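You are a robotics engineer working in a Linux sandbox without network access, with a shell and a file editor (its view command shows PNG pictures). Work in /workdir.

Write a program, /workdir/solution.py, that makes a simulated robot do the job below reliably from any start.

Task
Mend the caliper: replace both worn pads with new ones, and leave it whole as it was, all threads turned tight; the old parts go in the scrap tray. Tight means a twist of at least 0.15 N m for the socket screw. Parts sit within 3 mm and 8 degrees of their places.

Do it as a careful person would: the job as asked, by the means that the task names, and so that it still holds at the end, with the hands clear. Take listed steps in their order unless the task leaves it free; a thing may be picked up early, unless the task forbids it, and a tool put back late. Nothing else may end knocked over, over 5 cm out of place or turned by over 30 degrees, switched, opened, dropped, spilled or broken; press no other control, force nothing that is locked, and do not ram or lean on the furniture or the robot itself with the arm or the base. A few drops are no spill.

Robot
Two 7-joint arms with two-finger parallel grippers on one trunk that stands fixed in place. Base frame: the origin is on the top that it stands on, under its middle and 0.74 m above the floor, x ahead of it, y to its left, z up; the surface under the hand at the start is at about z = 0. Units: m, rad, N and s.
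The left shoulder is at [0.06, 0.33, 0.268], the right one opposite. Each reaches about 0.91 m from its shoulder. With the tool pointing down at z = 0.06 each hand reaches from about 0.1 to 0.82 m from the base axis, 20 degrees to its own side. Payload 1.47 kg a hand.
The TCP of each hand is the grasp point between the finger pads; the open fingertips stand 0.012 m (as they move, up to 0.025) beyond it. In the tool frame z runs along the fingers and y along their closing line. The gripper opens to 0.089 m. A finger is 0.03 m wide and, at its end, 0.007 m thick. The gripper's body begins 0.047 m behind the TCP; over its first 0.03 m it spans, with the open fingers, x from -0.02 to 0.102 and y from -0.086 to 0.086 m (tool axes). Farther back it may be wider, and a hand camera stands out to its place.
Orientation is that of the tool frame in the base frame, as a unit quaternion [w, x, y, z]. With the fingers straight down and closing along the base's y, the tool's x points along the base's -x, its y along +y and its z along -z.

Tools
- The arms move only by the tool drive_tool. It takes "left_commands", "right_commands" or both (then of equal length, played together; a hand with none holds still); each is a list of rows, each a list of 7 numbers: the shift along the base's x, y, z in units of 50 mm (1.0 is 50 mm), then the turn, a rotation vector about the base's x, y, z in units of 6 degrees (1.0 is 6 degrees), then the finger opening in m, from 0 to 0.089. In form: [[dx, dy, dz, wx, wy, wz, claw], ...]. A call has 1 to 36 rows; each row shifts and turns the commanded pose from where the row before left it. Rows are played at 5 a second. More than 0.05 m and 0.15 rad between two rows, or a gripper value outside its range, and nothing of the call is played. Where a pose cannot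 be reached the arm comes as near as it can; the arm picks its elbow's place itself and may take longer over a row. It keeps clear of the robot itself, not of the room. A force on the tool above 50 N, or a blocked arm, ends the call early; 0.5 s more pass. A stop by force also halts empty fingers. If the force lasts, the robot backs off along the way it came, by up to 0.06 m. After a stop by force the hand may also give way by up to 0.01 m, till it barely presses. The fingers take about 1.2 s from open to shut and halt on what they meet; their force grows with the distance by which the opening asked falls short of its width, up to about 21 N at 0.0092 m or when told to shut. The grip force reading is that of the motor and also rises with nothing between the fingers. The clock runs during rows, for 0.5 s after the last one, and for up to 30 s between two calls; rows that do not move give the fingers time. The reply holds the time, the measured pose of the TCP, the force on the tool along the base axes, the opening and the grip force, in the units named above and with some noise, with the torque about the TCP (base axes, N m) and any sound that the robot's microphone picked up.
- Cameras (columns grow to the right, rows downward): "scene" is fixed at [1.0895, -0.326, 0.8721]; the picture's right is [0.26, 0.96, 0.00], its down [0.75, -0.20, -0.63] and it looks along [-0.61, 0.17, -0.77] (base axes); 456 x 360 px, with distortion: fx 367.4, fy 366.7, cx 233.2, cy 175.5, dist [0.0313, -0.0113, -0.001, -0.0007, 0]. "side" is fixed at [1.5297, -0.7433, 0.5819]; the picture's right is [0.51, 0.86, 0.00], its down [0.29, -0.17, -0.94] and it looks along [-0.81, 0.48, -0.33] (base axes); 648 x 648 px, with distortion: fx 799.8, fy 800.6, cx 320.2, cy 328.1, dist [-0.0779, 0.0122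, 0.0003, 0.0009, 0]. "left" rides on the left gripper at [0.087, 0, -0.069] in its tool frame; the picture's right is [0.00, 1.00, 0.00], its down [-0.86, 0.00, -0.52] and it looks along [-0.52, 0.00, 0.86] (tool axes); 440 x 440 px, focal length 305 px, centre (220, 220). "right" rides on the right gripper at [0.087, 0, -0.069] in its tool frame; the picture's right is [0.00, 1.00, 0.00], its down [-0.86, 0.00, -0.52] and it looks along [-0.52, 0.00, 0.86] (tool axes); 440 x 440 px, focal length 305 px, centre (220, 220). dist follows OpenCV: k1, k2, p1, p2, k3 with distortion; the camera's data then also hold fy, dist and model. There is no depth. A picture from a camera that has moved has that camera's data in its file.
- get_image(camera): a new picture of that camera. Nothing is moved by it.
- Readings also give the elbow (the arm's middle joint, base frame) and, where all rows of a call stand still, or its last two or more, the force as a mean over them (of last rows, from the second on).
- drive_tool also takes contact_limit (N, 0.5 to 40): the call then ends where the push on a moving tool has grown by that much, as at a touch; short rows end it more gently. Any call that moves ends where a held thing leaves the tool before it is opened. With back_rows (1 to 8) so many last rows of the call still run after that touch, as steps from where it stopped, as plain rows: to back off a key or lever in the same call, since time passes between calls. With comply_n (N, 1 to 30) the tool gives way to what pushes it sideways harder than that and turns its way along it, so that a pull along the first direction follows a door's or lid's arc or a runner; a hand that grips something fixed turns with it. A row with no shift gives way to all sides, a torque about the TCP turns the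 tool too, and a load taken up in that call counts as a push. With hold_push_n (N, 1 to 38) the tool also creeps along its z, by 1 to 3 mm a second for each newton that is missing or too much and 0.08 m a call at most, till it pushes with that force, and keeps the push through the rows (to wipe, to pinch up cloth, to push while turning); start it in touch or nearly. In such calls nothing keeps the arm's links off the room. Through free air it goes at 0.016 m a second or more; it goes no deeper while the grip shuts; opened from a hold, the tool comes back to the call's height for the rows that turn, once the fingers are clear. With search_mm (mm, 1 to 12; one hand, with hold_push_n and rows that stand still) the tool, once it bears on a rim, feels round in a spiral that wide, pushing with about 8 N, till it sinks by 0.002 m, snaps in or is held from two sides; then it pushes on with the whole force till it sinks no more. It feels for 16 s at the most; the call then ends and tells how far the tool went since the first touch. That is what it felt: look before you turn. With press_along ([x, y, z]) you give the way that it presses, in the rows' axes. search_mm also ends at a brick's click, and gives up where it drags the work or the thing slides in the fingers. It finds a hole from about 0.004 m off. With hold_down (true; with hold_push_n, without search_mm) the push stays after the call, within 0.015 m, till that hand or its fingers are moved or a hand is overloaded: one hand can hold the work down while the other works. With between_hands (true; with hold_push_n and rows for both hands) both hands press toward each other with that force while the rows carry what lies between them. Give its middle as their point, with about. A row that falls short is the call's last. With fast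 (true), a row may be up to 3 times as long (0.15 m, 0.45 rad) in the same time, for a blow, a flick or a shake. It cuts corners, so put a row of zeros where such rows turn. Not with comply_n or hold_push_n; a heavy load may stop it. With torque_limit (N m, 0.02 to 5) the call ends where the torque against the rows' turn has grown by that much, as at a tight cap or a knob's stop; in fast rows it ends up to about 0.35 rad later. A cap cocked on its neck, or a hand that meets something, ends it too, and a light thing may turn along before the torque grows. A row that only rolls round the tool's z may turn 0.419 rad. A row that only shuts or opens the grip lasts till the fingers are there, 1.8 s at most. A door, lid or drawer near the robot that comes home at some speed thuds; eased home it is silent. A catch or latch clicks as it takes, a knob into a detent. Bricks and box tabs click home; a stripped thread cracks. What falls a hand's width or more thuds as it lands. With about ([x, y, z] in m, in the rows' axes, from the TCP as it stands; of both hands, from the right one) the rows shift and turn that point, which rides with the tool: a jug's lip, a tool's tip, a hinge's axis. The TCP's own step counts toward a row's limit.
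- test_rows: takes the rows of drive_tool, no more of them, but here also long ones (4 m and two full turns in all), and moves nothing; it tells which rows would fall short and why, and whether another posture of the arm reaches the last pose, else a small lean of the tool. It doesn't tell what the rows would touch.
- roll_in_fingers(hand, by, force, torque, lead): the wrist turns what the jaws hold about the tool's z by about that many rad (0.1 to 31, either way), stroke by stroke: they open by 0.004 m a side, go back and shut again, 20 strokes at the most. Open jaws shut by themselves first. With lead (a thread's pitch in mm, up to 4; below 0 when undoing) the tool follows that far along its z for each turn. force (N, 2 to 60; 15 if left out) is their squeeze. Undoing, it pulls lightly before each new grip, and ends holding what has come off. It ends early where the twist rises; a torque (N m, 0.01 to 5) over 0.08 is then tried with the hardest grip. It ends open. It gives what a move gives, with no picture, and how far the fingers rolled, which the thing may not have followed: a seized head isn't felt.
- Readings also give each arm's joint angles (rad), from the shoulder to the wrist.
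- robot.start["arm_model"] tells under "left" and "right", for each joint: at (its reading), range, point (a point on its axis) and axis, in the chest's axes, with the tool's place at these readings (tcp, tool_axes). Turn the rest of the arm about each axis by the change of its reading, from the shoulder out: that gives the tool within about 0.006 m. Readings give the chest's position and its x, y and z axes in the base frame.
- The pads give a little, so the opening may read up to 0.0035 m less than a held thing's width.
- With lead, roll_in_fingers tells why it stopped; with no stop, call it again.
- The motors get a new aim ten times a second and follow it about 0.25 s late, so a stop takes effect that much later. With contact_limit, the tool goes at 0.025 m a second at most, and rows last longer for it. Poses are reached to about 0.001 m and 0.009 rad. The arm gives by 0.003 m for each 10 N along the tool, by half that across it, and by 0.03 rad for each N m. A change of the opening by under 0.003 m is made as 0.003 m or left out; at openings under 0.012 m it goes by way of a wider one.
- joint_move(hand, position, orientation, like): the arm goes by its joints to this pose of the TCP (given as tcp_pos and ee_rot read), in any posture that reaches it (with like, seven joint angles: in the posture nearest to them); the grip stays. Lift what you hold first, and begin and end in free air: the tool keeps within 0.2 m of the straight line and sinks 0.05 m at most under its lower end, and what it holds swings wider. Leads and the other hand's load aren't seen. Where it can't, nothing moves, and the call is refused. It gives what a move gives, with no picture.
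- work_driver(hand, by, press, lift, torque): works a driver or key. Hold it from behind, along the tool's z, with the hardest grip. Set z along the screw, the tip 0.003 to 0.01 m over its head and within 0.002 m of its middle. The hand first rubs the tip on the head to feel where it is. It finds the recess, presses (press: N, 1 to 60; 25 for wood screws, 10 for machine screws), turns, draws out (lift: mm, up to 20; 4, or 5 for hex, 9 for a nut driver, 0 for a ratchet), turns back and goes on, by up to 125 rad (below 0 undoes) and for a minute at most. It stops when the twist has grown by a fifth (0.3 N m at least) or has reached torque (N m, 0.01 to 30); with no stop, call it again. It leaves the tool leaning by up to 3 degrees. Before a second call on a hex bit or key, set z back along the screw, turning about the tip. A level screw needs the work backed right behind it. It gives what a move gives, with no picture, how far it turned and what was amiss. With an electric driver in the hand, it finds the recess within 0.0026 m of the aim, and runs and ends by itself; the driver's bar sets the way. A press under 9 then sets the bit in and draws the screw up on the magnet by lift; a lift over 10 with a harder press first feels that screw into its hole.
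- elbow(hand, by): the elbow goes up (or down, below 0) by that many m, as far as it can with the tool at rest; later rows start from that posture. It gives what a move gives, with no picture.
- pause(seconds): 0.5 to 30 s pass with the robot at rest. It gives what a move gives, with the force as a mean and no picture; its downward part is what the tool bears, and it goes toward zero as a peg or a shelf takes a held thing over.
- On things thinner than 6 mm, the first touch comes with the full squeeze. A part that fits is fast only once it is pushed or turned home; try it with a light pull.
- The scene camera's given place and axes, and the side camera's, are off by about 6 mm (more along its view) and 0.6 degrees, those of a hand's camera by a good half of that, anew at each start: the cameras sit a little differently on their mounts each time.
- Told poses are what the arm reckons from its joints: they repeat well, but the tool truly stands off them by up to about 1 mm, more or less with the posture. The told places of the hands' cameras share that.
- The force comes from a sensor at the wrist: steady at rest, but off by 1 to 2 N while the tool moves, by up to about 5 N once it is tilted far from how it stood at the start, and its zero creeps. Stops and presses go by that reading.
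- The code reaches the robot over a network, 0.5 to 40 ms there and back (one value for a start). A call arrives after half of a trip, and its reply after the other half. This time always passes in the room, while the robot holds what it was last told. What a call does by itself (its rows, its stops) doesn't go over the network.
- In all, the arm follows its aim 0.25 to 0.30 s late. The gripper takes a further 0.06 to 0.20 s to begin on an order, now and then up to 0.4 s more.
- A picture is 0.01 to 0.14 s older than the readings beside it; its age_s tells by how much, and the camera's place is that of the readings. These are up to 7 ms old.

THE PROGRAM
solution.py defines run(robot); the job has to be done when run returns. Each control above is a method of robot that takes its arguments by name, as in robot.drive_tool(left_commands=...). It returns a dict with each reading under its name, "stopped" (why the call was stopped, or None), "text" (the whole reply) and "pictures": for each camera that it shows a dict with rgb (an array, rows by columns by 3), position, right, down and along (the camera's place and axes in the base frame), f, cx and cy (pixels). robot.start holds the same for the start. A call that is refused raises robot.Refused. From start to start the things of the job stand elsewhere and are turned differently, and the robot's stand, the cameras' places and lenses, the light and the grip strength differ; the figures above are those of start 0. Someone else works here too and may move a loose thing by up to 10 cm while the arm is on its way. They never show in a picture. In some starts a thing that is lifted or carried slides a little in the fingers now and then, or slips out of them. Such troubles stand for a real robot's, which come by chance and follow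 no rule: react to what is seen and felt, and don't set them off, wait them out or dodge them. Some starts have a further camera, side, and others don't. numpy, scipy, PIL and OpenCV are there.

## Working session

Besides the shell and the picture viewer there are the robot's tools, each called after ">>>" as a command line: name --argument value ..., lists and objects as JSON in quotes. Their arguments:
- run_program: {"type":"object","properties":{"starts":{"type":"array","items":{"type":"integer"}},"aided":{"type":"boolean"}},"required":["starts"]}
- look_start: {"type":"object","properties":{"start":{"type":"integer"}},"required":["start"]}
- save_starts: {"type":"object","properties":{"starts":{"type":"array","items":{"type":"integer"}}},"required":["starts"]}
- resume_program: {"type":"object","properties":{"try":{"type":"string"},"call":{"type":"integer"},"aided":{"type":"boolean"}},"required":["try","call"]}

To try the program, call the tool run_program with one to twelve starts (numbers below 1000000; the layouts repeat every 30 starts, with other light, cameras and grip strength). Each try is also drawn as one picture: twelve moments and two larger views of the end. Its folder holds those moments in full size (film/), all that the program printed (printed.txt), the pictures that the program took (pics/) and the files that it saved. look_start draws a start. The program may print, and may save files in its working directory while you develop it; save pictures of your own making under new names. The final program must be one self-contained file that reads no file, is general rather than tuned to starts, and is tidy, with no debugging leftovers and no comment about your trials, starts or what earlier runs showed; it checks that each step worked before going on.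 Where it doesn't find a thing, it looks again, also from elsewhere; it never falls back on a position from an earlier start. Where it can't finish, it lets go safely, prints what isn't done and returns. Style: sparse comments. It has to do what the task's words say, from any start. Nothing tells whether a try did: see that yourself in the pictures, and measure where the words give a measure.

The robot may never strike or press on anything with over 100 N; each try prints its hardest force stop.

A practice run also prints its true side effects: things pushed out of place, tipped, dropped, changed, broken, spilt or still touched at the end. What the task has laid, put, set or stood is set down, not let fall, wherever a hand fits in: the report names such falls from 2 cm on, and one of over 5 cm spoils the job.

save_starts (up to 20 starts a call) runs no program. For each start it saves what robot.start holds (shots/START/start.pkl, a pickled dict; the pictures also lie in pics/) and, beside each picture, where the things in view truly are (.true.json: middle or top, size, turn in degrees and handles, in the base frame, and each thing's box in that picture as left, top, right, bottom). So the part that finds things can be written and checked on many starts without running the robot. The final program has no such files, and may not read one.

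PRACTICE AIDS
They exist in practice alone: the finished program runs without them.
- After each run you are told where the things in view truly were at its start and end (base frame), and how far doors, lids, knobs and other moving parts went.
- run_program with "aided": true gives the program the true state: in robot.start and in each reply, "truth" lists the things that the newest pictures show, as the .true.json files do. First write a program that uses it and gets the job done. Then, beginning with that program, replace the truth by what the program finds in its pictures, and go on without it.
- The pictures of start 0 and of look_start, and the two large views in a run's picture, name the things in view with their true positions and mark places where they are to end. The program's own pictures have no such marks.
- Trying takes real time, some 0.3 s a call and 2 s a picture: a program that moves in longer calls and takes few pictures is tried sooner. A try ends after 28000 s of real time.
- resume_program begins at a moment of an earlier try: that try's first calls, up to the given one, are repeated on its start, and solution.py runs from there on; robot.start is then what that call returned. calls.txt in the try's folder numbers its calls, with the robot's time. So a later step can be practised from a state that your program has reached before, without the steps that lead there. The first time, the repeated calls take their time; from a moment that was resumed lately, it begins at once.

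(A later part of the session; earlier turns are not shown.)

```bash
cd /workdir && cat src/30_vision.py src/40_arm.py
```

```text
# ---------------------------------------------------------------- pictures

def camera_pose(picture):
    u, _, vt = np.linalg.svd(np.c_[picture['right'], picture['down'], picture['along']])
    return pose(picture['position'], u @ vt)


class View:
    """One picture with its camera's pose and the boxes of the hand that may hide things in it."""

    def __init__(self, picture, mount=np.eye(4), blinds=()):
        self.rgb = np.asarray(picture['rgb'])[..., :3]
        self.told = camera_pose(picture)
        self.camera = self.told @ mount
        self.focal = float(picture['f']), float(picture.get('fy', picture['f']))
        self.centre = float(picture['cx']) - 0.5, float(picture['cy']) - 0.5
        self.dist = [float(k) for k in picture.get('dist', (0, 0))[:2]]
        self.size = np.array(self.rgb.shape[1::-1])
        self.blinds = list(blinds)
        self.tone = cv2.GaussianBlur(np.sqrt(self.rgb.astype(np.float32) / 255 + 0.02), (0, 0), 0.7)

    def pixels(self, x, y, z):
        """Columns and rows of points given in the camera's frame."""
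        z = np.maximum(z, 1e-3)
        x, y = np.clip(x / z, -1.5, 1.5), np.clip(y / z, -1.5, 1.5)
        if any(self.dist):
            r2 = x * x + y * y
            bulge = 1 + r2 * (self.dist[0] + self.dist[1] * r2)
            x, y = x * bulge, y * bulge
        return x * self.focal[0] + self.centre[0], y * self.focal[1] + self.centre[1]

    def project(self, points, camera=None):
        return np.transpose(self.pixels(*at(inv(self.camera if camera is None else camera), points).T))

    def inside(self, uv, rim=3):
        return ((uv > rim) & (uv < self.size - 1 - rim)).all(-1)

    def read(self, maps, layers, points, shifts):
        """For each shift of the points, the values of their layers there and which of them are in the picture."""
        to_camera, (width, height) = inv(self.camera), self.size.tolist()
        u, v = self.pixels(*(np.float32(at(to_camera, points).T[:, None])
                             + np.float32(to_camera[:3, :3] @ shifts.T)[..., None]))
        inside = (u > 1) & (u < width - 2) & (v > 1) & (v < height - 2)
        cells = ((v + 0.5).astype(np.int32) + np.int32(layers * height)) * width + (u + 0.5).astype(np.int32)
        return maps.take(cells, mode='clip'), inside

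    @cached_property
    def tint_maps(self):
        """For each tint, how well each pixel suits it, from 0 to 255."""
        rgb = cv2.GaussianBlur(self.rgb.astype(np.float32), (0, 0), 0.8) + 2
        plain = (rgb.max(2) < 1.35 * rgb.min(2)) & (rgb.mean(2) > 60)
        rgb = rgb / np.median(rgb[plain] if plain.any() else rgb.reshape(-1, 3), axis=0)
        hue, *rest = cv2.split(cv2.cvtColor(rgb.astype(np.float32), cv2.COLOR_RGB2HSV))
        planes = [(hue + 60) % 360 - 60] + rest
        return np.array([np.uint8(255 * np.prod([np.clip(np.minimum(plane - lo, hi - plane) / blur + 0.5, 0, 1)
                                                 for plane, (lo, hi), blur in zip(planes, bounds, (6, 0.1, 0.15))], 0))
                         for bounds in TINTS.values()])

    @cached_property
    def edge_maps(self):
        """For eight directions, the distance in eighths of a pixel to an edge that runs across it."""
        gx, gy = (cv2.Sobel(self.tone, -1, *d, scale=1 / 8) for d in ((1, 0), (0, 1)))
        xx, xy, yy = (gx * gx).sum(2), (gx * gy).sum(2), (gy * gy).sum(2)
        strength, angle = np.sqrt(xx + yy), 0.5 * np.arctan2(2 * xy, xx - yy)
        v, u = np.indices(strength.shape, np.float32)
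        sides = [cv2.remap(strength, u + s * np.cos(angle), v + s * np.sin(angle), cv2.INTER_LINEAR) for s in (-1, 1)]
        crest = (strength >= np.maximum(*sides)) & (strength > 0.014)
        edges = [crest & (np.abs(np.cos(angle - k * np.pi / 8)) > np.cos(0.3)) for k in range(8)]
        return np.array([np.uint8(np.minimum(cv2.distanceTransform(np.uint8(~edge), cv2.DIST_L2, 3), 31) * 8 + 0.5)
                         for edge in edges])

    def without(self, boxes):
        """This view with all clues wiped out where the boxes show."""
        mask, view = np.zeros(self.rgb.shape[:2], np.uint8), copy.copy(self)
        for B, half in boxes:
            cv2.fillConvexPoly(mask, cv2.convexHull(np.int32(self.project(at(B, CORNERS * half)))), 255)
        view.tint_maps, view.edge_maps = self.tint_maps & ~mask, self.edge_maps | mask
        return view

    def edges_of(self, shape, T, others):
        """The shape's edge points that show, with their pixels and the normals there."""
        points, ways = at(T, shape.edges[:, :3]), shape.edges[:, 3:6] @ T[:3, :3].T
        sides = np.cross(ways, points - self.camera[:3, 3])
        points = points + sides * shape.edges[:, 6:] / (norm(sides, axis=1, keepdims=True) + 1e-9)
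        shows = ~hidden(self.camera[:3, 3], points, placed(T, shape.boxes) + others + self.blinds)
        uv = self.project(points[shows])
        along = self.project(points[shows] + ways[shows] * MM) - uv
        normals = along[:, ::-1] * [-1, 1] / (norm(along, axis=1, keepdims=True) + 1e-9)
        return points[shows], uv, normals

    def edge_offsets(self, uv, normals, radius):
        """How far along each normal the likeliest edge lies, and a weight for it."""
        steps = np.arange(-radius - 1, radius + 1.01, 0.25)
        probe = (uv[:, None] + normals[:, None] * steps[:, None]).astype(np.float32)
        tone = cv2.remap(self.tone, probe[..., 0], probe[..., 1], cv2.INTER_CUBIC)
        rise, steps = norm(tone[:, 4:] - tone[:, :-4], axis=2), steps[3:-3]
        before, mid, after = rise[:, :-2], rise[:, 1:-1], rise[:, 2:]
        merit = (mid >= before) * (mid > after) * np.minimum(mid, 0.12) * np.exp(-0.85 * (steps / radius) ** 2)
        best = np.arange(len(uv)), merit.argmax(1)
        fine = 0.125 * (before - after)[best] / np.minimum((before - 2 * mid + after)[best], -1e-9)
        found = (merit[best] > 0) & (mid[best] > 0.015) & self.inside(uv)
        return steps[best[1]] + np.clip(fine, -0.25, 0.25), found * np.minimum(mid[best] / 0.06, 1)


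def grid(a, b, span, step):
    """Shifts on a square lattice in the plane of the directions a and b."""
    ticks = np.arange(-round(span / step), round(span / step) + 1) * step
    return (ticks[:, None, None] * a + ticks[:, None] * b).reshape(-1, 3)


def thinned(count, most):
    return np.linspace(0, count - 1, min(count, most)).astype(int)


def scan(shape, poses, shifts, views, others=(), blur=2 * MM, colours=True):
    """The best of the poses, each tried with each shift, by edges and colours; with its score from 0 to 1."""
    best, middle, colours = (-1, poses[0]), poses[0][:3, 3], colours and len(shape.dots) > 0
    views = [view for view in views if view.inside(view.project(middle), -250)]
    for T in poses:
        total, count = np.zeros((2, 2, len(shifts)))
        for view in views:
            points, _, normals = view.edges_of(shape, T, list(others))
            layers = np.round(np.arctan2(normals[:, 1], normals[:, 0]) / (np.pi / 8)).astype(int) % 8
            reach = np.clip(blur * view.focal[0] / norm(middle - view.camera[:3, 3]), 1, 8)
            clues = [(view.edge_maps, layers, points, np.exp(-0.5 * (np.arange(256) / 8 / reach) ** 2))]
            if colours:
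                dots = at(T, shape.dots)
                shows = ~hidden(view.camera[:3, 3], dots, placed(T, shape.boxes) + list(others) + view.blinds)
                clues.append((view.tint_maps, shape.tints[shows], dots[shows], np.arange(256) / 255))
            for k, (maps, layers, points, worth) in enumerate(clues):
                some = thinned(len(points), 120)
                values, inside = view.read(maps, layers[some], points[some], shifts)
                total[k] += (np.float32(worth).take(values) * inside).sum(1)
                count[k] += inside.sum(1)
        scores = (total / (count + 12))[:1 + colours].mean(0)
        if scores.max() > best[0]:
            best = scores.max(), pose(T[:3, 3] + shifts[scores.argmax()], T[:3, :3])
    return best


def refine(shape, T, views, spread, others=(), axes=None, radii=(4, 3, 2.5, 2, 1.5, 1.5)):
    """Fits the edges. The pose may move by about spread (3 shifts, 3 turns) in the frame axes.

    Gives the pose and the share of the edge points that lie on an edge."""
    axes = flat(*T[:2, 3], yaw_of(T), T[2, 3]) if axes is None else axes
    start, twist, share = T, np.zeros(6), 0.0
    for radius in radii:
        A, b, hits = [np.diag(1 / np.asarray(spread))], [-twist / spread], []
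        for view in views:
            points, uv, normals = view.edges_of(shape, T, list(others))
            if not view.inside(uv).any():
                continue
            offsets, weights = view.edge_offsets(uv, normals, radius)
            hits += list(((np.abs(offsets) < 0.9) & (weights > 0.3))[view.inside(uv)])
            ways = [np.tile(w, (len(uv), 1)) for w in axes[:3, :3].T]
            ways += [np.cross(w, points - axes[:3, 3]) for w in ways]
            slopes = np.array([((view.project(points + w * 1e-5) - uv) * normals).sum(1) / 1e-5 for w in ways]).T
            weights = np.sqrt(weights / (1 + (offsets / (0.35 * radius)) ** 2)) / 0.7
            A.append(slopes * weights[:, None])
            b.append(offsets * weights)
        twist = twist + np.linalg.lstsq(np.vstack(A), np.concatenate(b), rcond=None)[0]
        T = axes @ nudged(np.eye(4), twist) @ inv(axes) @ start
        share = sum(hits) / (len(hits) + 5)
    return T, share


def spread_of(x, y, z, rx, ry, rz):
    """A spread from mm and degrees."""
    return np.r_[np.array([x, y, z]) * MM, rad([rx, ry, rz])]


STANDING = spread_of(5, 5, 0.4, 0.15, 0.15, 4)


def yawed(T, angles):
    return [nudged(T, np.r_[0, 0, 0, 0, 0, a]) for a in rad(angles)]


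def search(shape, poses, views, span, others=()):
    """Finds a thing that stands on the bench within span of one of the poses."""
    _, T = scan(shape, poses, grid(X, Y, span, 6 * MM), views, others, 4 * MM)
    return scan(shape, yawed(T, np.arange(-8, 9, 2)), grid(X, Y, 7.5 * MM, 1.5 * MM), views, others, 1.2 * MM)


def sight(shape, T, view, spread, others):
    """Fits a shape near the pose T. Gives the pose and the share of its edges that match."""
    fit = partial(refine, shape, views=[view], spread=spread, others=others, radii=(3, 2.5, 2, 1.5, 1.5))
    poses = yawed(T, np.degrees(spread[5]) * np.array([0, -1, -0.5, 0.5, 1]))
    shifts = grid(X, Y, 2 * spread[0], spread[0] / 3)
    found = [fit(scan(shape, poses, shifts, [view], others, spread[0] / 3, colours)[1]) for colours in (True, False)]
    kept, moved = fit(T), max(found, key=lambda pair: pair[1])
    return moved if moved[1] > kept[1] + 0.05 else kept


def climb(shape, T, views, others):
    """Fits a shape that may lie any way, from a rough pose. Gives the pose and the share of its edges that match."""
    cube = np.array(list(itertools.product(range(-2, 3), repeat=3)))
    for step in np.array([4, 4, 3, 3, 2, 2, 1.5, 1]) * MM:
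        middle = pose(at(T, shape.middle))
        turns = [middle @ spin(way * step * 55) @ inv(middle) @ T for way in np.vstack([0 * X, X, Y, Z, -X, -Y, -Z])]
        _, T = scan(shape, turns, cube * step, views, others, step * 0.8)
    return refine(shape, T, views, spread_of(2, 2, 2, 3, 3, 3), others, pose(at(T, shape.middle)))


def likely_spots(views, tint, height, width, centre, radius):
    """The places on the bench, within radius of centre, where most of a colour shows at that height."""
    x, y = np.meshgrid(*(np.arange(-radius, radius, 0.01) + c for c in centre[:2]))
    total, seen = np.zeros(x.shape), np.full(x.shape, 0.5)
    for view in views:
        values, inside = view.read(view.tint_maps, TINT[tint], np.c_[x.flat, y.flat, 0 * x.ravel()], Z[None] * height)
        total, seen = total + (values * inside).reshape(x.shape), seen + inside.reshape(x.shape)
    heat, spots = cv2.GaussianBlur(total / seen, (0, 0), width / 0.03), []
    heat[np.hypot(x - centre[0], y - centre[1]) > radius] = -1
    peaks = heat >= cv2.dilate(heat, np.ones((3, 3)))
    for allowed in [True] * 5 + [peaks] * 3:
        k = np.where(allowed, heat, -2).argmax()
        spots.append((x.flat[k], y.flat[k]))
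        heat[np.hypot(x - x.flat[k], y - y.flat[k]) < max(0.6 * width, 0.05)] = -1
    return spots


def mount_from(shape, T, views):
    """The hand camera's true pose against its told one, and the pose of the shape, from several views."""
    points = shape.edges[::4, :3]
    targets = []
    for view in views:
        _, own = search(shape, yawed(T, (-10, 0, 10)), [view], 24 * MM)
        own, share = refine(shape, own, [view], spread_of(4, 4, 6, 1, 1, 2), axes=own @ pose(Z * 0.1),
                            radii=(5, 4, 3, 3, 2, 2, 1.5, 1.5))
        if share > 0.5:
            targets.append((view, view.project(at(own, points))))
    if len(targets) < 3:
        return None
    spread = np.r_[spread_of(4, 4, 5, 0.6, 0.6, 0.6), spread_of(30, 30, 0.3, 0.05, 0.05, 20)]

    def misses(x):
        mount, stand = nudged(np.eye(4), (x * spread)[:6]), nudged(T, (x * spread)[6:])
        return np.concatenate([x] + [0.2 * (view.project(at(stand, points), view.told @ mount) - uv).ravel()
                                     for view, uv in targets])

    x = least_squares(misses, np.zeros(12), loss='soft_l1').x
    if np.sqrt(np.mean(misses(x)[12:] ** 2)) / 0.2 > 1.2:
        return None
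    return nudged(np.eye(4), (x * spread)[:6]), nudged(T, (x * spread)[6:])

# ---------------------------------------------------------------- the arm

class Trouble(Exception):
    """A step did not work."""


class Stuck(Trouble):
    """A part does not come out of its place."""


class Unturned(Trouble):
    """A screw does not follow the key."""


OPEN = 0.089
BENCH = box(-500, 1500, -1200, 1200, -100, 0)
TRUNK = [box(-55, 55, -55, 55, 0, 150), box(-70, 25, -25, 25, 150, 500), box(-140, 0, -25, 25, 500, 1000)]
ARM_BASES = [box(-10, 130, 260, 400, 0, 330), box(-10, 130, -400, -260, 0, 330)]
OTHER_ARM = {'right': box(-40, 200, 240, 900, 0, 750), 'left': box(-40, 200, -900, -240, 0, 750)}


def tip_at(opening):
    """How far the fingertips stand beyond the TCP."""
    return np.interp(opening, (0.025, 0.04, 0.06, 0.075, 0.089), (0.0253, 0.0243, 0.0214, 0.0177, 0.0125))


@cache
def hand_balls(opening):
    """Balls that fill the fingers, the gripper's body and the camera, in the tool frame."""
    side, tip = opening / 2 / MM, tip_at(opening) / MM
    finger = [(x, side + 3.3, tip - up, 3.2) for x in (-11.7, -6, 0, 6, 11.7) for up in (3.2, 8, 13)]
    finger += [(x, side + 6, tip - up, 6) for x in (-9, 0, 9) for up in (21, 29, 37)]
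    finger += [(x, side + y, tip - up, r) for x in (-6, 6) for y, up, r in ((10, 46, 10), (17, 54, 10), (24, 62, 11))]
    finger += [(0, side / 2 + 32, -60, 20), (0, 25, -85, 32)]
    body = [(-8, 0, -64, 15), (10, 0, -64, 15), (28, 0, -64, 15),
            (0, 0, -125, 52), (0, 0, -175, 47), (83, 0, -82, 30), (60, 0, -110, 28)]
    return np.array(finger + [(x, -y, z, r) for x, y, z, r in finger] + body) * MM


def finger_boxes(opening):
    side, tip = opening / 2 / MM, tip_at(opening) / MM
    blocks = twinned('y', (-17, 17, side - 1.5, side + 9, tip - 45, tip + 1.5),
                     (-17, 17, side, side + 14, tip - 45, tip - 13), (-18, 18, side - 6, side + 40, -80, tip - 37))
    return [box(*b) for b in blocks]


def balls_at(T, balls):
    return np.c_[at(T, balls[:, :3]), balls[:, 3]]


class Arm:
    """One arm: its readings, its kinematics and its moves."""

    def __init__(self, robot, side):
        self.robot, self.side = robot, side
        model = robot.start['arm_model'][side]
        chest = pose(robot.start['chest position'], np.transpose(robot.start['chest axes']))
        self.zero, self.limits = np.array(model['at']), np.array(model['range'])
        self.points, self.axes = at(chest, model['point']), np.array(model['axis']) @ chest[:3, :3].T
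        self.axes /= norm(self.axes, axis=1, keepdims=True)
        self.shoulder = self.points[1]
        self.mount = np.eye(4)
        self.note(robot.start)
        self.home, self.aim, self.claw = self.pose, self.pose, OPEN

    def note(self, reply):
        def reading(name):
            return np.array(reply[f'{self.side}_{name}'], float)

        self.pose = pose(reading('tcp_pos'), Rotation.from_quat(np.roll(reading('ee_rot'), -1)).as_matrix())
        self.joints, self.opening = reading('joint angles'), float(reading('opening'))
        self.force = reading('mean force' if f'{self.side}_mean force' in reply else 'wrist_force')
        self.moment = reading('moment')
        self.stopped = reply['stopped']
        return reply

    def chain(self, joints):
        """The tool's pose and each joint's point and axis at these angles."""
        T, points, axes = np.eye(4), [], []
        for point, axis, angle in zip(self.points, self.axes, joints - self.zero):
            points.append(T[:3, :3] @ point + T[:3, 3])
            axes.append(T[:3, :3] @ axis)
            R = turn(axis * angle)
            T = T @ pose(point - R @ point, R)
        return T @ self.home, np.array(points), np.array(axes)

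    def posture(self, T, seed=None, roll=2.7, pull=0.0):
        """Joint angles for the pose T with room to every limit, or None: those next to seed, or with the elbow up."""
        wrist = at(T, -0.247 * Z) - self.shoulder
        if norm(wrist) > 0.73:
            return None
        if seed is None:
            heading = np.arctan2(wrist[1], wrist[0]) * self.axes[0, 2]
            for bend in (0.8, -0.9):
                seed = np.array([heading, 2 * norm(wrist) - 0.8, 0, 3.4 - 2.8 * norm(wrist), 0, bend, 0])
                own, _, axes = self.chain(seed)
                seed[6] = yaw_of(inv(own) @ T) * (axes[6] @ own[:3, 2])
                joints = self.posture(T, seed, roll, 0.01)
                if joints is not None:
                    break
            return joints
        joints = np.array(seed, float)
        for _ in range(30):
            own, points, axes = self.chain(joints)
            miss = gap_between(own, T) * [1, 1, 1, 0.3, 0.3, 0.3]
            J = np.vstack([np.cross(axes, own[:3, 3] - points).T, 0.3 * axes.T, pull * np.eye(7)[2]])
            step = np.linalg.solve(J.T @ J + 1e-5 * np.eye(7), J.T @ np.r_[miss, -pull * joints[2]])
            joints += step / max(1, norm(step) / 0.5)
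            if norm(step) < 0.0015:
                break
        joints[6] = wrap(joints[6])
        lo, hi = self.limits.T + [[0.06], [-0.06]]
        good = norm(miss) < 0.002 and (joints > lo).all() and (joints < hi).all()
        at_base = norm((points[4] - self.shoulder)[:2]) < 0.125 and points[4, 2] < self.shoulder[2]
        return joints if good and not at_base and abs(joints[6]) < roll and joints[3] > 0.7 else None

    def link_balls(self, joints):
        tool, points, axes = self.chain(joints)
        wrist, flange = points[4], at(tool, -0.247 * Z)
        root = wrist - axes[4] * (axes[4] @ (wrist - points[3]))
        bracket = self.shoulder - np.sign(self.shoulder[1]) * axes[1] * 0.085
        out = (points[2] - self.shoulder) * 0.42
        way = [bracket, bracket + out, self.shoulder + out, points[2], points[3], root, wrist, flange]
        radii = (0.05, 0.05, 0.051, 0.078, 0.07, 0.058, 0.066)
        return tool, np.array([np.r_[a + (b - a) * k / 4, r] for a, b, r in zip(way, way[1:], radii) for k in range(5)])

    def jump(self, T, joints, splits=3):
        """Goes by the joints to the pose T in the given posture; in two halves if that swings wide or is refused."""
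        middle = (self.joints + joints) / 2
        halfway = self.chain(middle)[0]
        if not splits or norm(halfway[:3, 3] - (self.pose + T)[:3, 3] / 2) < 0.17:
            quaternion = np.roll(Rotation.from_matrix(T[:3, :3]).as_quat(), 1)
            with suppress(self.robot.Refused):
                self.note(self.robot.joint_move(hand=self.side, position=T[:3, 3].tolist(),
                                                orientation=quaternion.tolist(), like=list(map(float, joints))))
                self.aim = self.pose if self.stopped else T
                return
            trace('refused', splits, self.joints, joints)
        if not splits:
            return self.follow([self.chain(between)[0] for between in np.linspace(self.joints, joints, 6)[1:-1]] + [T])
        self.jump(halfway, middle, splits - 1)
        if not self.stopped:
            self.jump(T, joints, splits - 1)

    def follow(self, poses):
        self.play([step for A, B in zip([self.aim] + poses, poses) for step in self.leg(A, B)])

    def play(self, steps, **options):
        """Plays steps, each a pose and an opening. True if nothing stopped them."""
        for first in range(0, len(steps), 36):
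            poses, claws = zip(*steps[first:first + 36])
            rows = [(gap_between(A, B) / np.repeat([0.05, rad(6)], 3)).tolist() + [float(claw)]
                    for A, B, claw in zip((self.aim,) + poses, poses, claws)]
            reply = self.note(self.robot.drive_tool(**{f'{self.side}_commands': rows}, **options))
            self.aim, self.claw = poses[-1], claws[-1]
            if self.stopped or 'out of reach' in reply['text']:
                self.aim = self.pose
                return False
        return True

    def leg(self, A, B, step=0.035, claw=None):
        """Steps on the straight way from A to B."""
        gap = gap_between(A, B)
        count = int(np.ceil(max(norm(gap[:3]) / step, norm(gap[3:]) / 0.14, 1e-6) - 1e-9))
        return [(nudged(A, gap * k / count), self.claw if claw is None else claw) for k in range(1, count + 1)]

    def roll(self, A, angle, step=0.4):
        """Steps that turn A about the upright through its TCP."""
        count = int(np.ceil(abs(angle) / step))
        return [(nudged(A, np.r_[0, 0, 0, 0, 0, angle * k / count]), self.claw) for k in range(1, count + 1)]

    def move(self, T, step=0.035, claw=None, **options):
        return self.play(self.leg(self.aim, T, step, claw), **options)

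    def grip(self, claw):
        return self.play([(self.aim, claw)] * 2)

    def rest(self):
        return self.play([(self.aim, self.claw)] * 3)

    def settle(self, T, point, within):
        """Trims the arm's pose until a point that rides with the tool is where T puts it."""
        for _ in range(4):
            miss = at(T, point) - at(self.pose, point)
            if norm(miss[:2]) < within or norm(miss) > 0.006:
                break
            trace('  settle', miss * 1000)
            self.aim = pose(at(self.pose, point) - at(self.aim, point)) @ self.aim
            self.play([(T, self.claw)] * 2)

    def view(self):
        picture = self.robot.get_image(camera=self.side)['pictures'][self.side]
        return View(picture, self.mount, placed(self.pose, finger_boxes(self.opening)))
```

```bash
cd /workdir && cat src/50_bench.py
```

```text
# ---------------------------------------------------------------- finding things and getting about

class Thing:
    def __init__(self, name, shape, T, base=None):
        self.name, self.shape, self.pose, self.base = name, shape, T, base
        self.lost, self.fell = False, False
        self.seats = [(base, inv(base.pose) @ T)] if base else []

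    def root(self):
        return self.base.root() if self.base else self


def filled(shape, part, seats):
    for T in seats:
        shape = shape.joined(part, T)
    return shape


# how each thing looks at the start: shape, then the tint, height and width of its boldest patch, and its symmetry
FIRST_LOOKS = {
    'caliper': (CALIPER.joined(filled(BAR, SCREW, SCREWS_IN_BAR), BAR_SEAT), 'red', 0.08, 0.16, 180),
    'leaflet': (LEAFLET, 'red', 0.1, 0.3, 360),
    'tray': (TRAY, 'orange', 0.01, 0.17, 90),
    'holder': (HOLDER.joined(KEY, KEY_IN_HOLDER), 'yellow', 0.092, 0.05, 360),
    'rack': (filled(RACK, NEW_PAD, PADS_IN_RACK), 'blue', 0.05, 0.09, 360),
}
CAMERA_IN_TOOL = pose((0.087, 0, -0.069), turn(Y * -0.545) @ turn(Z * np.pi / 2))


class Bench:
    """What is known of the things on the bench, and the ways to look at them and to move among them."""

    def __init__(self, robot):
        self.robot = robot
        self.arms = [Arm(robot, side) for side in ('left', 'right')]
        self.things, self.falls, self.strays, self.far, self.near, self.shunned = {}, {}, set(), [], [], []
        self.held, self.hold, self.grasp = None, None, None

    def add(self, name, shape, T, base=None):
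        self.things[name] = Thing(name, shape, base.pose @ T if base else T, base)
        return self.things[name]

    def shift(self, thing, T):
        """Gives a thing a new pose; what sits in it goes along."""
        for other in self.things.values():
            if other.base is thing:
                self.shift(other, T @ inv(thing.pose) @ other.pose)
        thing.pose = T

    def boxes(self, *skip):
        """The boxes of all things but those to skip, the held one where the hand has it."""
        if self.held:
            self.held.pose = self.arm.pose @ self.hold
        return [b for t in self.things.values() if t not in skip and not t.lost for b in placed(t.pose, t.shape.boxes)]

    def obstacles(self):
        leaflet, bar = self.things.get('leaflet'), self.things.get('bar')
        wide = placed(leaflet.pose, leaflet.shape.boxes) if leaflet else [box(215, 1100, -900, 900, 0, 270)]
        heads = placed(bar.pose, LOOSE_HEADS) if bar and not bar.base and bar is not self.held else []
        # a key that has slipped out may still stand in a screw
        standing = [b for t in self.things.values() if t.lost and t.shape is KEY for b in placed(t.pose, KEY.boxes)]
        return self.boxes(self.held, leaflet) + grown(wide, 0.008) + heads + grown(standing, 0.025) + [BENCH]

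    def gap(self, hands, links):
        """The least gap between balls of the hand or the arm and what stands around them."""
        around = self.obstacles() + TRUNK + [OTHER_ARM[self.arm.side]]
        return min(clearance(np.vstack([hands, links]), around), clearance(hands, ARM_BASES))

    def room(self, postures, opening, loaded=False):
        """The least gap round the arm in any of the postures."""
        hand = hand_balls(opening)
        if loaded and self.held:
            load = at(self.hold, self.held.shape.edges[::3, :3])
            hand = np.vstack([hand, np.c_[load, np.full(len(load), 0.004)]])
        tools, links = zip(*map(self.arm.link_balls, postures))
        return self.gap(np.vstack([balls_at(T, hand) for T in tools]), np.vstack(links))

    def stations(self, T, joints):
        """Poses over T, each with its posture, from which a swing may start or at which it may end."""
        found = [(0, T, joints)]
        inward = (self.arm.shoulder - T[:3, 3]) * [1, 1, 0]
        for rise in (0.04, 0.08, 0.13, 0.2, 0.29):
            for pull in (0, 0.4, 0.8):
                A = pose(Z * rise + inward / norm(inward) * rise * pull) @ T
                posture = self.arm.posture(A, joints, 3.0)
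                if posture is not None:
                    found.append((rise, A, posture))
                    break
        return found

    def path(self, A, first, B, last, straight):
        """Poses to pass and postures from A to B, by the joints or on the straight line. None if the arm can't follow."""
        postures = np.linspace(first, last, 16 if straight else 24)
        poses = [self.arm.chain(joints)[0] for joints in postures]
        if not straight:
            return ([A, B], postures) if min(T[2, 3] for T in poses) > min(A[2, 3], B[2, 3]) - 0.04 else None
        poses, postures = [pose(p, T[:3, :3]) for p, T in zip(np.linspace(A[:3, 3], B[:3, 3], 16), poses)], [first]
        for T in poses[1:]:
            postures.append(self.arm.posture(T, postures[-1], 3.05))
            if postures[-1] is None or abs(postures[-1][6] - postures[-2][6]) > 1:
                return None
        return [A] + poses[1:-1] + [B], np.vstack([postures, np.linspace(postures[-1], last, 5)[1:]])

    def route(self, T, opening):
        """A clear way from over the hand to over T: its poses and its last posture. None if there is none."""
        arm = self.arm
        goal = arm.posture(T, roll=2.9)
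        if goal is None or self.room([goal], opening) < -0.004:
            return None
        if np.abs(goal - arm.joints).max() < 0.3 and self.room(np.linspace(arm.joints, goal, 4)[1:], opening, True) > 0:
            return [arm.aim], None
        best = np.clip(self.room([arm.joints, goal], opening, True), -0.015, 0) - 0.002, None
        ways = itertools.product(self.stations(arm.aim, arm.joints), self.stations(T, goal), {False, bool(self.held)})
        for (_, A, first), (_, B, last), straight in sorted(ways, key=lambda way: way[0][0] + way[1][0] - 0.2 * way[2]):
            path = self.path(A, first, B, last, straight)
            if path:
                room = self.room(np.vstack([path[1], (arm.joints + first) / 2, (last + goal) / 2]), opening, True)
                if room > best[0] + 0.001:
                    best = room, (path[0], last)
                if room > 0.012:
                    break
        return best[1]

    def travel(self, T, claw=None, route=None):
        """Takes the hand to T through free air: up, across and down, and slowly if it carries something."""
        arm = self.arm
        route = route or self.route(T, max(arm.opening, claw or 0))
        if route is None:
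            self.shun(T, 'there is no clear way for the arm')
        poses, last = route
        if poses[0] is not arm.aim:
            arm.move(poses[0])
            self.check_move()
        trace('travel', bool(self.held), len(poses))
        if len(poses) > 2:
            arm.follow(poses[1:])
            self.check_move()
        if len(poses) == 2 or len(poses) > 2 and np.abs(arm.joints - last).max() > 0.12:
            arm.jump(poses[-1], last)
            self.check_move()
        if len(poses) > 1 and np.abs(arm.joints - last).max() > 0.12:
            goal = arm.posture(T, arm.joints, 3.05)
            trace('other posture', arm.joints, last, goal)
            if goal is None or self.room([goal], arm.opening) < -0.004:
                self.shun(T, 'the arm has come into an awkward posture')
        if not np.allclose(arm.aim, T) or claw not in (None, arm.claw):
            arm.move(T, claw=claw)
        self.check_move(T)

    def approach(self, T, by, claw=None):
        """Moves straight to T if that is close, else travels to the pose by first."""
        gap = gap_between(self.arm.aim, T)
        if norm(gap[:2]) > 0.04 or abs(gap[2]) > 0.07 or norm(gap[3:]) > 0.25:
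            self.travel(by, claw)
        if norm(gap_between(self.arm.aim, T) / spread_of(1, 1, 1, 1, 1, 1)) > 1:
            self.arm.move(T)
            self.check_move(T)

    def rise(self, height, step=0.035):
        """Takes the hand straight up to that height, if it is lower."""
        if height > self.arm.aim[2, 3]:
            self.arm.move(raised(self.arm.aim, height - self.arm.aim[2, 3]), step)
            self.check_move()

    def lose(self, part, reason):
        part.base, part.lost = None, True
        raise Trouble(f'the {part.name} {reason}')

    def check_hold(self):
        arm, part = self.arm, self.held
        if part and (arm.opening < max(self.grasp.width - 0.0045, MM) or 'left the tool' in (arm.stopped or '')):
            part.pose, part.fell, self.held = arm.pose @ self.hold, True, None
            self.falls[part.name] = part.pose
            self.lose(part, 'has slipped out of the fingers')

    def check_move(self, goal=None):
        arm = self.arm
        self.check_hold()
        if arm.stopped:
            self.shun(arm.pose if goal is None else goal, f'the arm was stopped: {arm.stopped}')
        if goal is not None and norm((arm.pose - goal)[:3, 3]) > 0.008:
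            arm.aim = arm.pose
            self.shun(goal, 'the arm fell short of its place')

    def shun(self, T, reason):
        """Gives up on a tool pose, so that the next plans prefer others."""
        self.shunned.append(T)
        raise Trouble(reason)

    def dislike(self, T):
        return 2 * sum(norm(gap_between(other, T) / spread_of(100, 100, 200, 25, 25, 25)) < 1 for other in self.shunned)

    def look(self, target, distance, avoid=()):
        """A picture of a point from that distance, from a bearing unlike those of the views to avoid."""
        choices = []
        for yaw, tilt in itertools.product(rad(np.arange(0, 360, 30)), rad((0, 15, 30, -15))):
            T = flat(0, 0, yaw) @ DOWN @ spin(Y * tilt)
            camera = T @ CAMERA_IN_TOOL
            T = pose(target - at(camera, np.array([0, -0.12, 1]) * distance)) @ T
            joints = self.arm.posture(T)
            if joints is not None:
                alike = sum(max(camera[:3, 0] @ view.camera[:3, 0], 0) for view in avoid)
                effort = 0.3 * np.abs(joints - self.arm.joints).max() + abs(tilt - 0.3) + self.dislike(T)
                choices.append((effort + 2 * alike, T, joints))
        for _, T, joints in sorted(choices, key=lambda choice: choice[0]):
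            route = self.room([joints], self.arm.opening, True) > 0.015 and self.route(T, self.arm.opening)
            if route:
                self.travel(T, route=route)
                return self.arm.view()
        return None

    def fixed_views(self):
        names = [name for name in self.robot.start['pictures'] if name not in ('left', 'right')]
        return [View(self.robot.get_image(camera=name)['pictures'][name]) for name in names]

    def guesses(self, name, views):
        """Poses on the bench that a thing may have, each with its score, the best first."""
        shape, tint, height, width, period = FIRST_LOOKS[name]
        step = max(0.009, width / 18)
        region = (self.things['caliper'].pose[:2, 3], 0.55) if self.things else ((0.6, 0), 0.8)
        found = []
        for x, y in likely_spots(views, tint, height, width, *region):
            _, T = scan(shape, yawed(flat(x, y, 0), np.arange(0, period, 12)),
                        grid(X, Y, max(0.045, width * 0.45), step), views, blur=step)
            found.append(scan(shape, yawed(T, np.arange(-9, 10, 3)), grid(X, Y, 0.016, 0.004), views, blur=0.006))
        return sorted(found, key=lambda pair: -pair[0])

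    def find_caliper(self):
        """Finds the caliper, picks the arm for it and parks the other one."""
        self.far = [View(picture) for picture in self.robot.start['pictures'].values()]
        for self.arm in self.arms:
            self.rise(0.42)
        score, T = self.guesses('caliper', self.far)[0]
        if score < 0.55:
            for self.arm in self.arms:
                self.far += filter(None, [self.look(np.array([0.45, self.arm.shoulder[1] * 0.8, 0]), 0.55)])
                self.park()
            self.far += self.fixed_views()
            score, T = self.guesses('caliper', self.far)[0]
        if score < 0.4:
            raise Trouble('the caliper is not to be seen')
        self.add('caliper', CALIPER, T)
        self.arm, worker = sorted(self.arms, key=lambda arm: -norm(arm.shoulder - T[:3, 3]))
        self.park()
        self.arm = worker

    def overviews(self):
        """Yields the sets of views to search in: first those at hand, then more from round the caliper."""
        for k, (x, y) in enumerate(((0, 0), (0.27, 0), (-0.27, 0), (0, 0.27), (0, -0.27), (0.3, 0.25), (-0.3, -0.25))):
            if k >= len(self.near):
                self.near.append(self.look(at(self.things['caliper'].pose, (x, y, 0)), 0.55, [*filter(None, self.near)]))
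                self.far += self.fixed_views() if k == 0 else []
            if k == len(self.near) - 1:
                yield [*filter(None, self.near)]
                yield [*filter(None, self.near)] + self.far

    def find_leaflet(self):
        for views in self.overviews():
            score, T = self.guesses('leaflet', views)[0]
            trace('leaflet', len(views), score, T[:2, 3], np.degrees(yaw_of(T)))
            if score > 0.6:
                return self.add('leaflet', LEAFLET, T)
        raise Trouble('the leaflet is not to be seen')

    def find(self, name):
        """Tries the likely places of a thing, each with a look from close by."""
        shape, tried = FIRST_LOOKS[name][0], []
        for views in self.overviews():
            for score, T in self.guesses(name, views):
                if score < 0.5 or any(norm(T[:3, 3] - other) < 0.05 for other in tried):
                    continue
                tried.append(T[:3, 3])
                view = self.look(T[:3, 3], 0.33)
                if view:
                    _, T = search(shape, yawed(T, np.arange(0, 360, 10)), [view], 0.06, self.boxes())
                    ways = [search(shape, [way], [view], 0.024, self.boxes())[1] for way in yawed(T, (0, 180))]
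                    fits = [sight(shape, way, view, STANDING, self.boxes()) for way in ways]
                    T, share = max(fits, key=lambda fit: fit[1])
                    trace('find', name, len(views), score, tried[-1], [round(float(f[1]), 2) for f in fits], T[:2, 3], np.degrees(yaw_of(T)))
                    if share > 0.55:
                        return self.add(name, shape, T)
        raise Trouble(f'the {name} is not to be seen')

    def park(self):
        side = np.sign(self.arm.shoulder[1])
        T = flat(0.2, side * 0.64, np.pi + side * 1.15, 0.45) @ DOWN
        if norm(self.arm.pose[:3, 3] - T[:3, 3]) > 0.2:
            self.arm.jump(T, self.arm.posture(T))
            self.check_move()

    def calibrate(self):
        """Finds how the hand camera sits on its mount, from views of the caliper all round."""
        caliper, arm = self.things['caliper'], self.arm
        heading = np.arctan2(*(caliper.pose[:3, 3] - arm.shoulder)[1::-1])
        for height in (0.24, 0.22):
            way = 1 if arm.joints[6] * arm.axes[6, 2] > 0 else -1
            poses = [pose(caliper.pose[:3, 3]) @ flat(0, 0, heading) @ flat(0, y, np.pi + way * angle, height) @ DOWN
                     for y, angle in ((-0.04, 2.1), (0.04, 0.7), (-0.04, -0.7), (0.04, -2.1))]
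            self.travel(poses[0])
            views = [arm.view()]
            for T in poses[1:]:
                steps = arm.roll(arm.aim, gap_between(arm.aim, T)[5])
                arm.play(steps + arm.leg(steps[-1][0], T) + [(T, arm.claw)])
                self.check_move()
                views.append(arm.view())
            result = mount_from(FIRST_LOOKS['caliper'][0], caliper.pose, views)
            if result:
                arm.mount, caliper.pose = result
                return
        raise Trouble('the hand camera could not be gauged')
```

```bash
cd /workdir && cat src/60_handling.py
```

```text
# ---------------------------------------------------------------- picking and placing

Grip = namedtuple('Grip', 'tool point width claw cost')
HOVER, NEAR = 0.09, 0.032
IN_PLACE = spread_of(1.5, 1.5, 0.4, 0.1, 0.1, 0.7)
FUMBLES = np.array([(0, 0, 0), (0, 0, 0), (1, 0, 0), (-1, 0, 0), (0, 1, 0), (0, -1, 0),
                    (1, 1, 0), (-1, -1, 0), (1, -1, 0), (-1, 1, 0)]) * 1.2 * MM


def grips(height, closing, width, depth, leans, cost=0.0):
    """Grips round a point on a part's z, closing along its 'x' or 'y', leaning about the closing line."""
    found = []
    for flip, lean in itertools.product((0, np.pi), sorted({s * rad(a) for a in leans for s in (-1, 1)})):
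        tip = (depth - 4 * abs(np.sin(lean))) * MM
        tool = (flat(0, 0, flip + (closing == 'x') * np.pi / 2, height * MM) @ DOWN @ spin(Y * lean)
                @ pose((0.0108 * np.sin(lean), 0, tip - tip_at(width * MM))))
        found.append(Grip(tool, Z * height * MM, width * MM, (width + 9) * MM, cost + abs(lean) + 2 * lean ** 2))
    return found


PAD_GRIPS = grips(61, 'x', 30, 6.5, (0, 10, 20, 30, 45)) + grips(62, 'y', 5, 6.5, (0, 8, 15, 23, 32, 42), 0.6)
GRIPS = {
    BAR: grips(13, 'x', 24, 8, (0, 10, 20)),
    SPRING: grips(11, 'x', 35, 7, (0, 10, 20, 45)) + grips(12, 'y', 10.5, 6.5, (0, 10), 0.6),
    WORN_PAD: PAD_GRIPS,
    NEW_PAD: PAD_GRIPS,
    # leaning one way, the handle hides the shaft from the camera
    KEY: [grip._replace(cost=grip.cost + (grip.tool[2, 0] > 0.1)) for grip in grips(85, 'y', 18, 21, (0, 10, 20))],
    SCREW: grips(4, 'x', 13, 3, (0, 10, 20)) + grips(4, 'y', 13, 3, (0, 10, 20)),
}


def over(T, height):
    """The tool pose T drawn back upward, square to its closing line."""
    way = Z - T[:3, 1] * T[2, 1]
    return pose(way / norm(way) * height) @ T


def toppled(T, height):
    """The pose in which a pad that leans on its lower edge comes to lie."""
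    hinge = np.cross(Z, T[:3, 2])
    return pose(np.r_[T[:2, 3], height], turn(hinge / (norm(hinge) + 1e-9) * np.arcsin(T[2, 2])) @ T[:3, :3])


def grip_balls(grip):
    return np.vstack([hand_balls(grip.claw), hand_balls(grip.width + MM)])


def from_above(tools, grip):
    """For which of the tool poses the hand points downward and is clear of the bench."""
    balls, ups = grip_balls(grip), np.asarray(tools)[..., 2, :]
    return (ups[..., 2] < -0.4) & ((ups[..., :3] @ balls[:, :3].T - balls[:, 3]).min(-1) > -ups[..., 3])


class Handler(Bench):
    """Takes parts and sets them down, looking before each touch."""

    def locate(self, thing, view):
        """Finds a thing again in a fresh picture, and looks further if it has been moved. True if it had been."""
        before = thing.pose
        if thing.name == 'caliper':
            T, share = sight(thing.shape, before, view, IN_PLACE, self.boxes(thing))
            trace('locate caliper', share, gap_between(before, T))
            if share > 0.4:
                self.shift(thing, T)
            return False
        carried = [t for t in self.things.values() if t.base is thing and t.shape is not WORN_PAD]
        shape, others = thing.shape, self.boxes(thing, *carried)
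        for part in carried:
            shape = shape.joined(part.shape, inv(before) @ part.pose)
        T, share = sight(shape, before, view, STANDING, others)
        trace('locate', thing.name, share, gap_between(before, T))
        views = [view]
        while share < 0.55:
            turns = np.arange(-40, 41, 8) if len(views) < 4 else np.arange(0, 360, 8)
            _, T = search(shape, yawed(before, turns), views[-2:], 0.125, others)
            T, share = refine(shape, T, views[-1:], STANDING, others)
            trace('searched', thing.name, share, gap_between(before, T))
            if share < 0.55:
                self.rise(0.2)
                view = self.look(before[:3, 3], 0.33, views) if len(views) < 4 else None
                if view is None and thing.shape in GRIPS:
                    self.lose(thing, 'is not where it was')
                if view is None:
                    raise Trouble(f'the {thing.name} is not to be found')
                views.append(view)
                shape = thing.shape if len(views) > 2 else shape
        for twin in self.things.values():
            if twin is not thing and twin.shape is thing.shape and norm((twin.pose - T)[:3, 3]) < 0.01:
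                twin.pose = before
        self.shift(thing, T)
        moved = gap_between(before, T)
        return norm(moved[:3]) > 0.025 or norm(moved[3:]) > 0.2

    def reaches(self, T, grip):
        """How awkward it is to come down to the tool pose T with this grip; None if that can't be done."""
        low = self.arm.posture(T) if from_above(T, grip) else None
        high = None if low is None else self.arm.posture(over(T, HOVER), low)
        if high is None:
            return None
        hands = np.vstack([balls_at(over(T, h), grip_balls(grip)) for h in (0, 0.008, 0.02, 0.045, HOVER)])
        links = np.vstack([self.arm.link_balls(joints)[1] for joints in (low, high)])
        if self.gap(hands, links) < 0:
            return None
        both = np.array([low, high])
        strains = [0.95 - both[:, 3].min(), 2 * (both[:, 3].max() - 2.75), np.abs(both[:, 4]).max() - 1,
                   -0.6 - both[:, 5].min(), -1.5 * (T[2, 0] + 0.2)]
        if T[2, 2] > -0.8:
            strains.append(25 * (0.04 - clearance(links, self.obstacles())))
        return 0.05 * low[6] ** 2 + np.maximum(strains, 0).sum() + self.dislike(T)

    def plan(self, part, places, choice):
        """The best grip that suits the part where it is and at one of the places (cost, pose), with that place."""
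        start, best, patience = part.pose, (np.inf, None, None), 200
        poses, pairs = np.reshape([T for _, T in places], (-1, 4, 4)), []
        for grip in choice:
            effort = 0 if part is self.held else self.reaches(start @ grip.tool, grip)
            if effort is not None:
                pairs += [(grip.cost + effort + cost + 0.5 * max(T[2] @ grip.tool[:, 2] - grip.tool[2, 2], 0), grip, T)
                          for cost, T in itertools.compress(places, from_above(poses @ grip.tool, grip))]
        for cost, grip, T in sorted(pairs, key=lambda pair: pair[0]):
            patience -= best[1] is not None
            if cost >= best[0] or not patience:
                break
            part.pose = T
            effort = self.reaches(T @ grip.tool, grip)
            if effort is not None and cost + effort < best[0]:
                best = cost + effort, grip, T
        part.pose = start
        return best[1:]

    def inspect(self, part, view):
        """Finds a part in a fresh picture. True if it is not where it was thought to be."""
        if part.base is None:
            return self.locate(part, view)
        if self.locate(part.root(), view):
            return True
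        T, share = sight(part.shape, part.pose, view, spread_of(1.2, 1.2, 0.5, 1, 0.5, 1), self.boxes(part))
        trace('inspect', part.name, share, gap_between(part.pose, T))
        if share < 0.3:
            self.lose(part, 'is not in its place')
        if share > 0.45:
            part.pose = T
        return False

    def take(self, part, places, choice=None):
        """Picks a part up with a grip that suits one of the places, and gives that place."""
        arm, choice, tugs = self.arm, GRIPS[part.shape] if choice is None else choice, 0
        for _ in range(6):
            grip, place = self.plan(part, places(), choice)
            if grip is None:
                raise Trouble(f'no grip suits the {part.name}')
            trace('take', part.name, grip.width, np.round(grip.tool[:3, 2], 2), place[:3, 3])
            self.travel(over(part.pose @ grip.tool, HOVER), grip.claw)
            for height in (HOVER,) if part.root().name == 'caliper' else (HOVER, NEAR):
                T = part.pose @ grip.tool
                if height < HOVER:
                    self.approach(over(T, height), over(T, HOVER), grip.claw)
                if self.inspect(part, arm.view()):
                    break
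            else:
                if not self.pinch(part.pose @ grip.tool, grip):
                    choice = [other._replace(cost=other.cost + 0.6 * (other is grip)) for other in choice]
                elif self.lift(part, grip):
                    return place
                elif (tugs := tugs + 1) == 3:
                    raise Stuck(f'the {part.name} does not come free')
            self.rise(T[2, 3] + HOVER)
        self.lose(part, 'could not be gripped')

    def pinch(self, T, grip):
        """Comes down to the tool pose T and shuts the fingers. True if they then stand at the grip's width."""
        arm = self.arm
        self.approach(over(T, NEAR), over(T, HOVER), grip.claw)
        arm.settle(over(T, NEAR), Z * 0.02, 0.6 * MM)
        there = arm.move(T, 0.004, contact_limit=7)
        if not there and norm(gap_between(arm.pose, T)[:3]) < 1.8 * MM:
            there = arm.move(over(arm.pose, MM))
        if there and arm.grip(0) and -0.004 < arm.opening - grip.width < 0.002:
            return True
        trace('missed', arm.stopped, arm.opening, gap_between(arm.pose, T), arm.force)
        arm.grip(grip.claw)
        arm.move(over(T, NEAR))
        return False

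    def lift(self, part, grip):
        """Draws a gripped part up gently. If something holds it back, lets go of it again and gives False."""
        arm = self.arm
        seen = inv(arm.pose) @ part.pose
        slide = gap_between(inv(grip.tool), seen)
        self.held, self.hold, self.grasp = part, nudged(inv(grip.tool), slide * [1, 0, 1, 0, 1, 0]), grip
        trace('gripped', arm.opening, slide, arm.force)
        if part.shape is KEY and 0.85 < part.pose[2, 2] < 0.997:
            key = arm.aim @ self.hold
            arm.move(nudged(key, np.r_[Z * MM, np.cross(key[:3, 2], Z)]) @ inv(self.hold), 0.003, contact_limit=8)
        start = arm.aim
        if not arm.move(raised(start, 0.028), 0.004, contact_limit=12):
            trace('lift stopped', arm.stopped, arm.force)
            self.check_hold()
            arm.move(start, 0.004, contact_limit=12)
            self.release(part.base)
            return False
        part.base = None
        arm.move(raised(start, HOVER if part.shape in (WORN_PAD, NEW_PAD) else 0.052), 0.021)
        self.check_move()
        return True

    def gauge(self, view):
        """Looks whether the part has slid in the fingers, and if so how it lies now. True if it has swung far."""
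        arm, part, point = self.arm, self.held, self.grasp.point
        T = arm.pose @ self.hold
        across = arm.pose[:3, 1]
        along = np.cross(across, Z) / norm(np.cross(across, Z))
        axes = pose(at(T, point), np.c_[along, across, np.cross(along, across)])
        fitted, share = refine(part.shape, T, [view], spread_of(0.4, 0.3, 1.5, 0.4, 1, 0.4), axes=axes)
        to_beat = share + 0.08
        slides = np.vstack([grid(along, Z, 0.0075, 0.75 * MM) + (across * y - Z * z) * MM
                            for y in (0, -0.6, 0.6) for z in (3, 18)[:1 + (part.shape is KEY)]])
        for swing, colours in itertools.product(sorted({*range(-7, 8), *range(-80, 81, 4)}, key=abs), (True, False)):
            if share > (0.78 if abs(swing) < 16 else 0.72):
                break
            start = axes @ spin(Y * rad(swing)) @ inv(axes) @ T
            _, slid = scan(part.shape, [start], slides, [view], blur=0.5 * MM, colours=colours)
            slid, better = refine(part.shape, slid, [view], spread_of(1.5, 0.5, 1.5, 0.7, 2, 0.7), axes=axes)
            # seen from far behind, the key's handle hides the very edges that would tell against a fit
            vague = part.shape is KEY and slid[:3, 2] @ arm.pose[:3, 0] > 0.5 > T[:3, 2] @ arm.pose[:3, 0]
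            if better > to_beat + abs(swing) / 1000 + 0.12 * vague:
                trace('gauge wide', swing, share, better, gap_between(T, slid))
                fitted, share, to_beat = slid, better, better + 0.03
        swung = norm(gap_between(T, fitted)[3:]) > 0.09
        change = gap_between(inv(axes) @ T, inv(axes) @ fitted)
        trace('gauge', part.name, share, change, arm.opening)
        doubt = spread_of(1.5, 1.5, 1.5, 1.5, 1.2, 1.5) * (0.6 if part.shape is KEY else 1)
        if share > 0.4 and (np.abs(change) > doubt).any():
            trace('SLID')
            self.hold = inv(arm.pose) @ fitted
        return share > 0.4 and swung

    def tool_for(self, target):
        """The tool pose that brings the held part to target, if the arm has room there."""
        T = target @ inv(self.hold)
        joints = self.arm.posture(T, roll=2.9)
        if joints is None or self.room([joints], self.arm.opening) < -0.002:
            self.shun(T, f'there is no room to set the {self.held.name} down as it is held')
        return T

    def lower(self, target, entry):
        """Brings the held part down to target by feel, from entry above it. Gives how far short it stopped."""
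        arm = self.arm
        T = self.tool_for(target)
        self.approach(raised(T, entry), raised(T, entry + 0.012))
        arm.settle(raised(T, entry), self.hold[:3, 3], 0.45 * MM)
        if self.held.shape is BAR and target[2, 3] > 0.1:
            # the loose screws tug at the bar as they find their holes, so it passes that height briskly
            arm.move(raised(T, 0.0035))
        marks = [(entry - 0.012, 0.0015), (0.006, 0.004), (-0.004, 0.001)] if entry > 0.025 else [(-0.004, 0.001)]
        steps, last = [], arm.aim
        for height, step in marks:
            steps += arm.leg(last, raised(T, height), step)
            last = raised(T, height)
        arm.play(steps, contact_limit=5)
        self.check_hold()
        short = (arm.pose @ self.hold)[2, 3] - target[2, 3]
        trace('lowered', self.held.name, short, arm.stopped, arm.force, gap_between(target, arm.pose @ self.hold))
        return short

    def release(self, base):
        arm, part = self.arm, self.held
        part.pose, part.base, part.fell, self.held = arm.pose @ self.hold, base, False, None
        if base and base.shape is TRAY:
            part.pose = toppled(part.pose, 0.009)
        arm.grip(self.grasp.claw)
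        arm.play(arm.leg(arm.aim, over(arm.aim, 0.02), 0.01) + arm.leg(over(arm.aim, 0.02), over(arm.aim, HOVER)))
        self.check_move()
        if base and base.shape is CALIPER:
            self.inspect(part, arm.view())

    def put(self, base, place, entry, slack):
        """Sets the held part down at a place in base's frame, or on the bench if there is no base."""
        arm, part = self.arm, self.held
        part.seats[1:] = [(base, place)] if base else part.seats[1:]
        for attempt, offset in enumerate(FUMBLES * (2 if part.shape is KEY else 1)):
            for _ in range(3):
                self.travel(raised(self.tool_for(base.pose @ place if base else place), entry + 0.012))
                view = arm.view()
                swung = self.gauge(view)
                if base and base.shape is TRAY:
                    place, swung = pose(place[:3, 3], (inv(base.pose) @ arm.pose @ self.hold)[:3, :3]), False
                if not swung and not (base and self.locate(base, view)):
                    break
            target = (base.pose @ place if base else place) @ pose(offset)
            short = self.lower(target, entry)
            if short < slack and (not base or part.shape is BAR):
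                self.hold = inv(arm.pose) @ raised(arm.pose @ self.hold, -short)
            if short < slack and (part.shape is not KEY or not base or attempt > 2 or not self.locate(base, arm.view())):
                return self.release(base)
            self.rise((target @ inv(self.hold))[2, 3] + entry + 0.012, 0.01)
        raise Trouble(f'the {part.name} does not go into its place')
```

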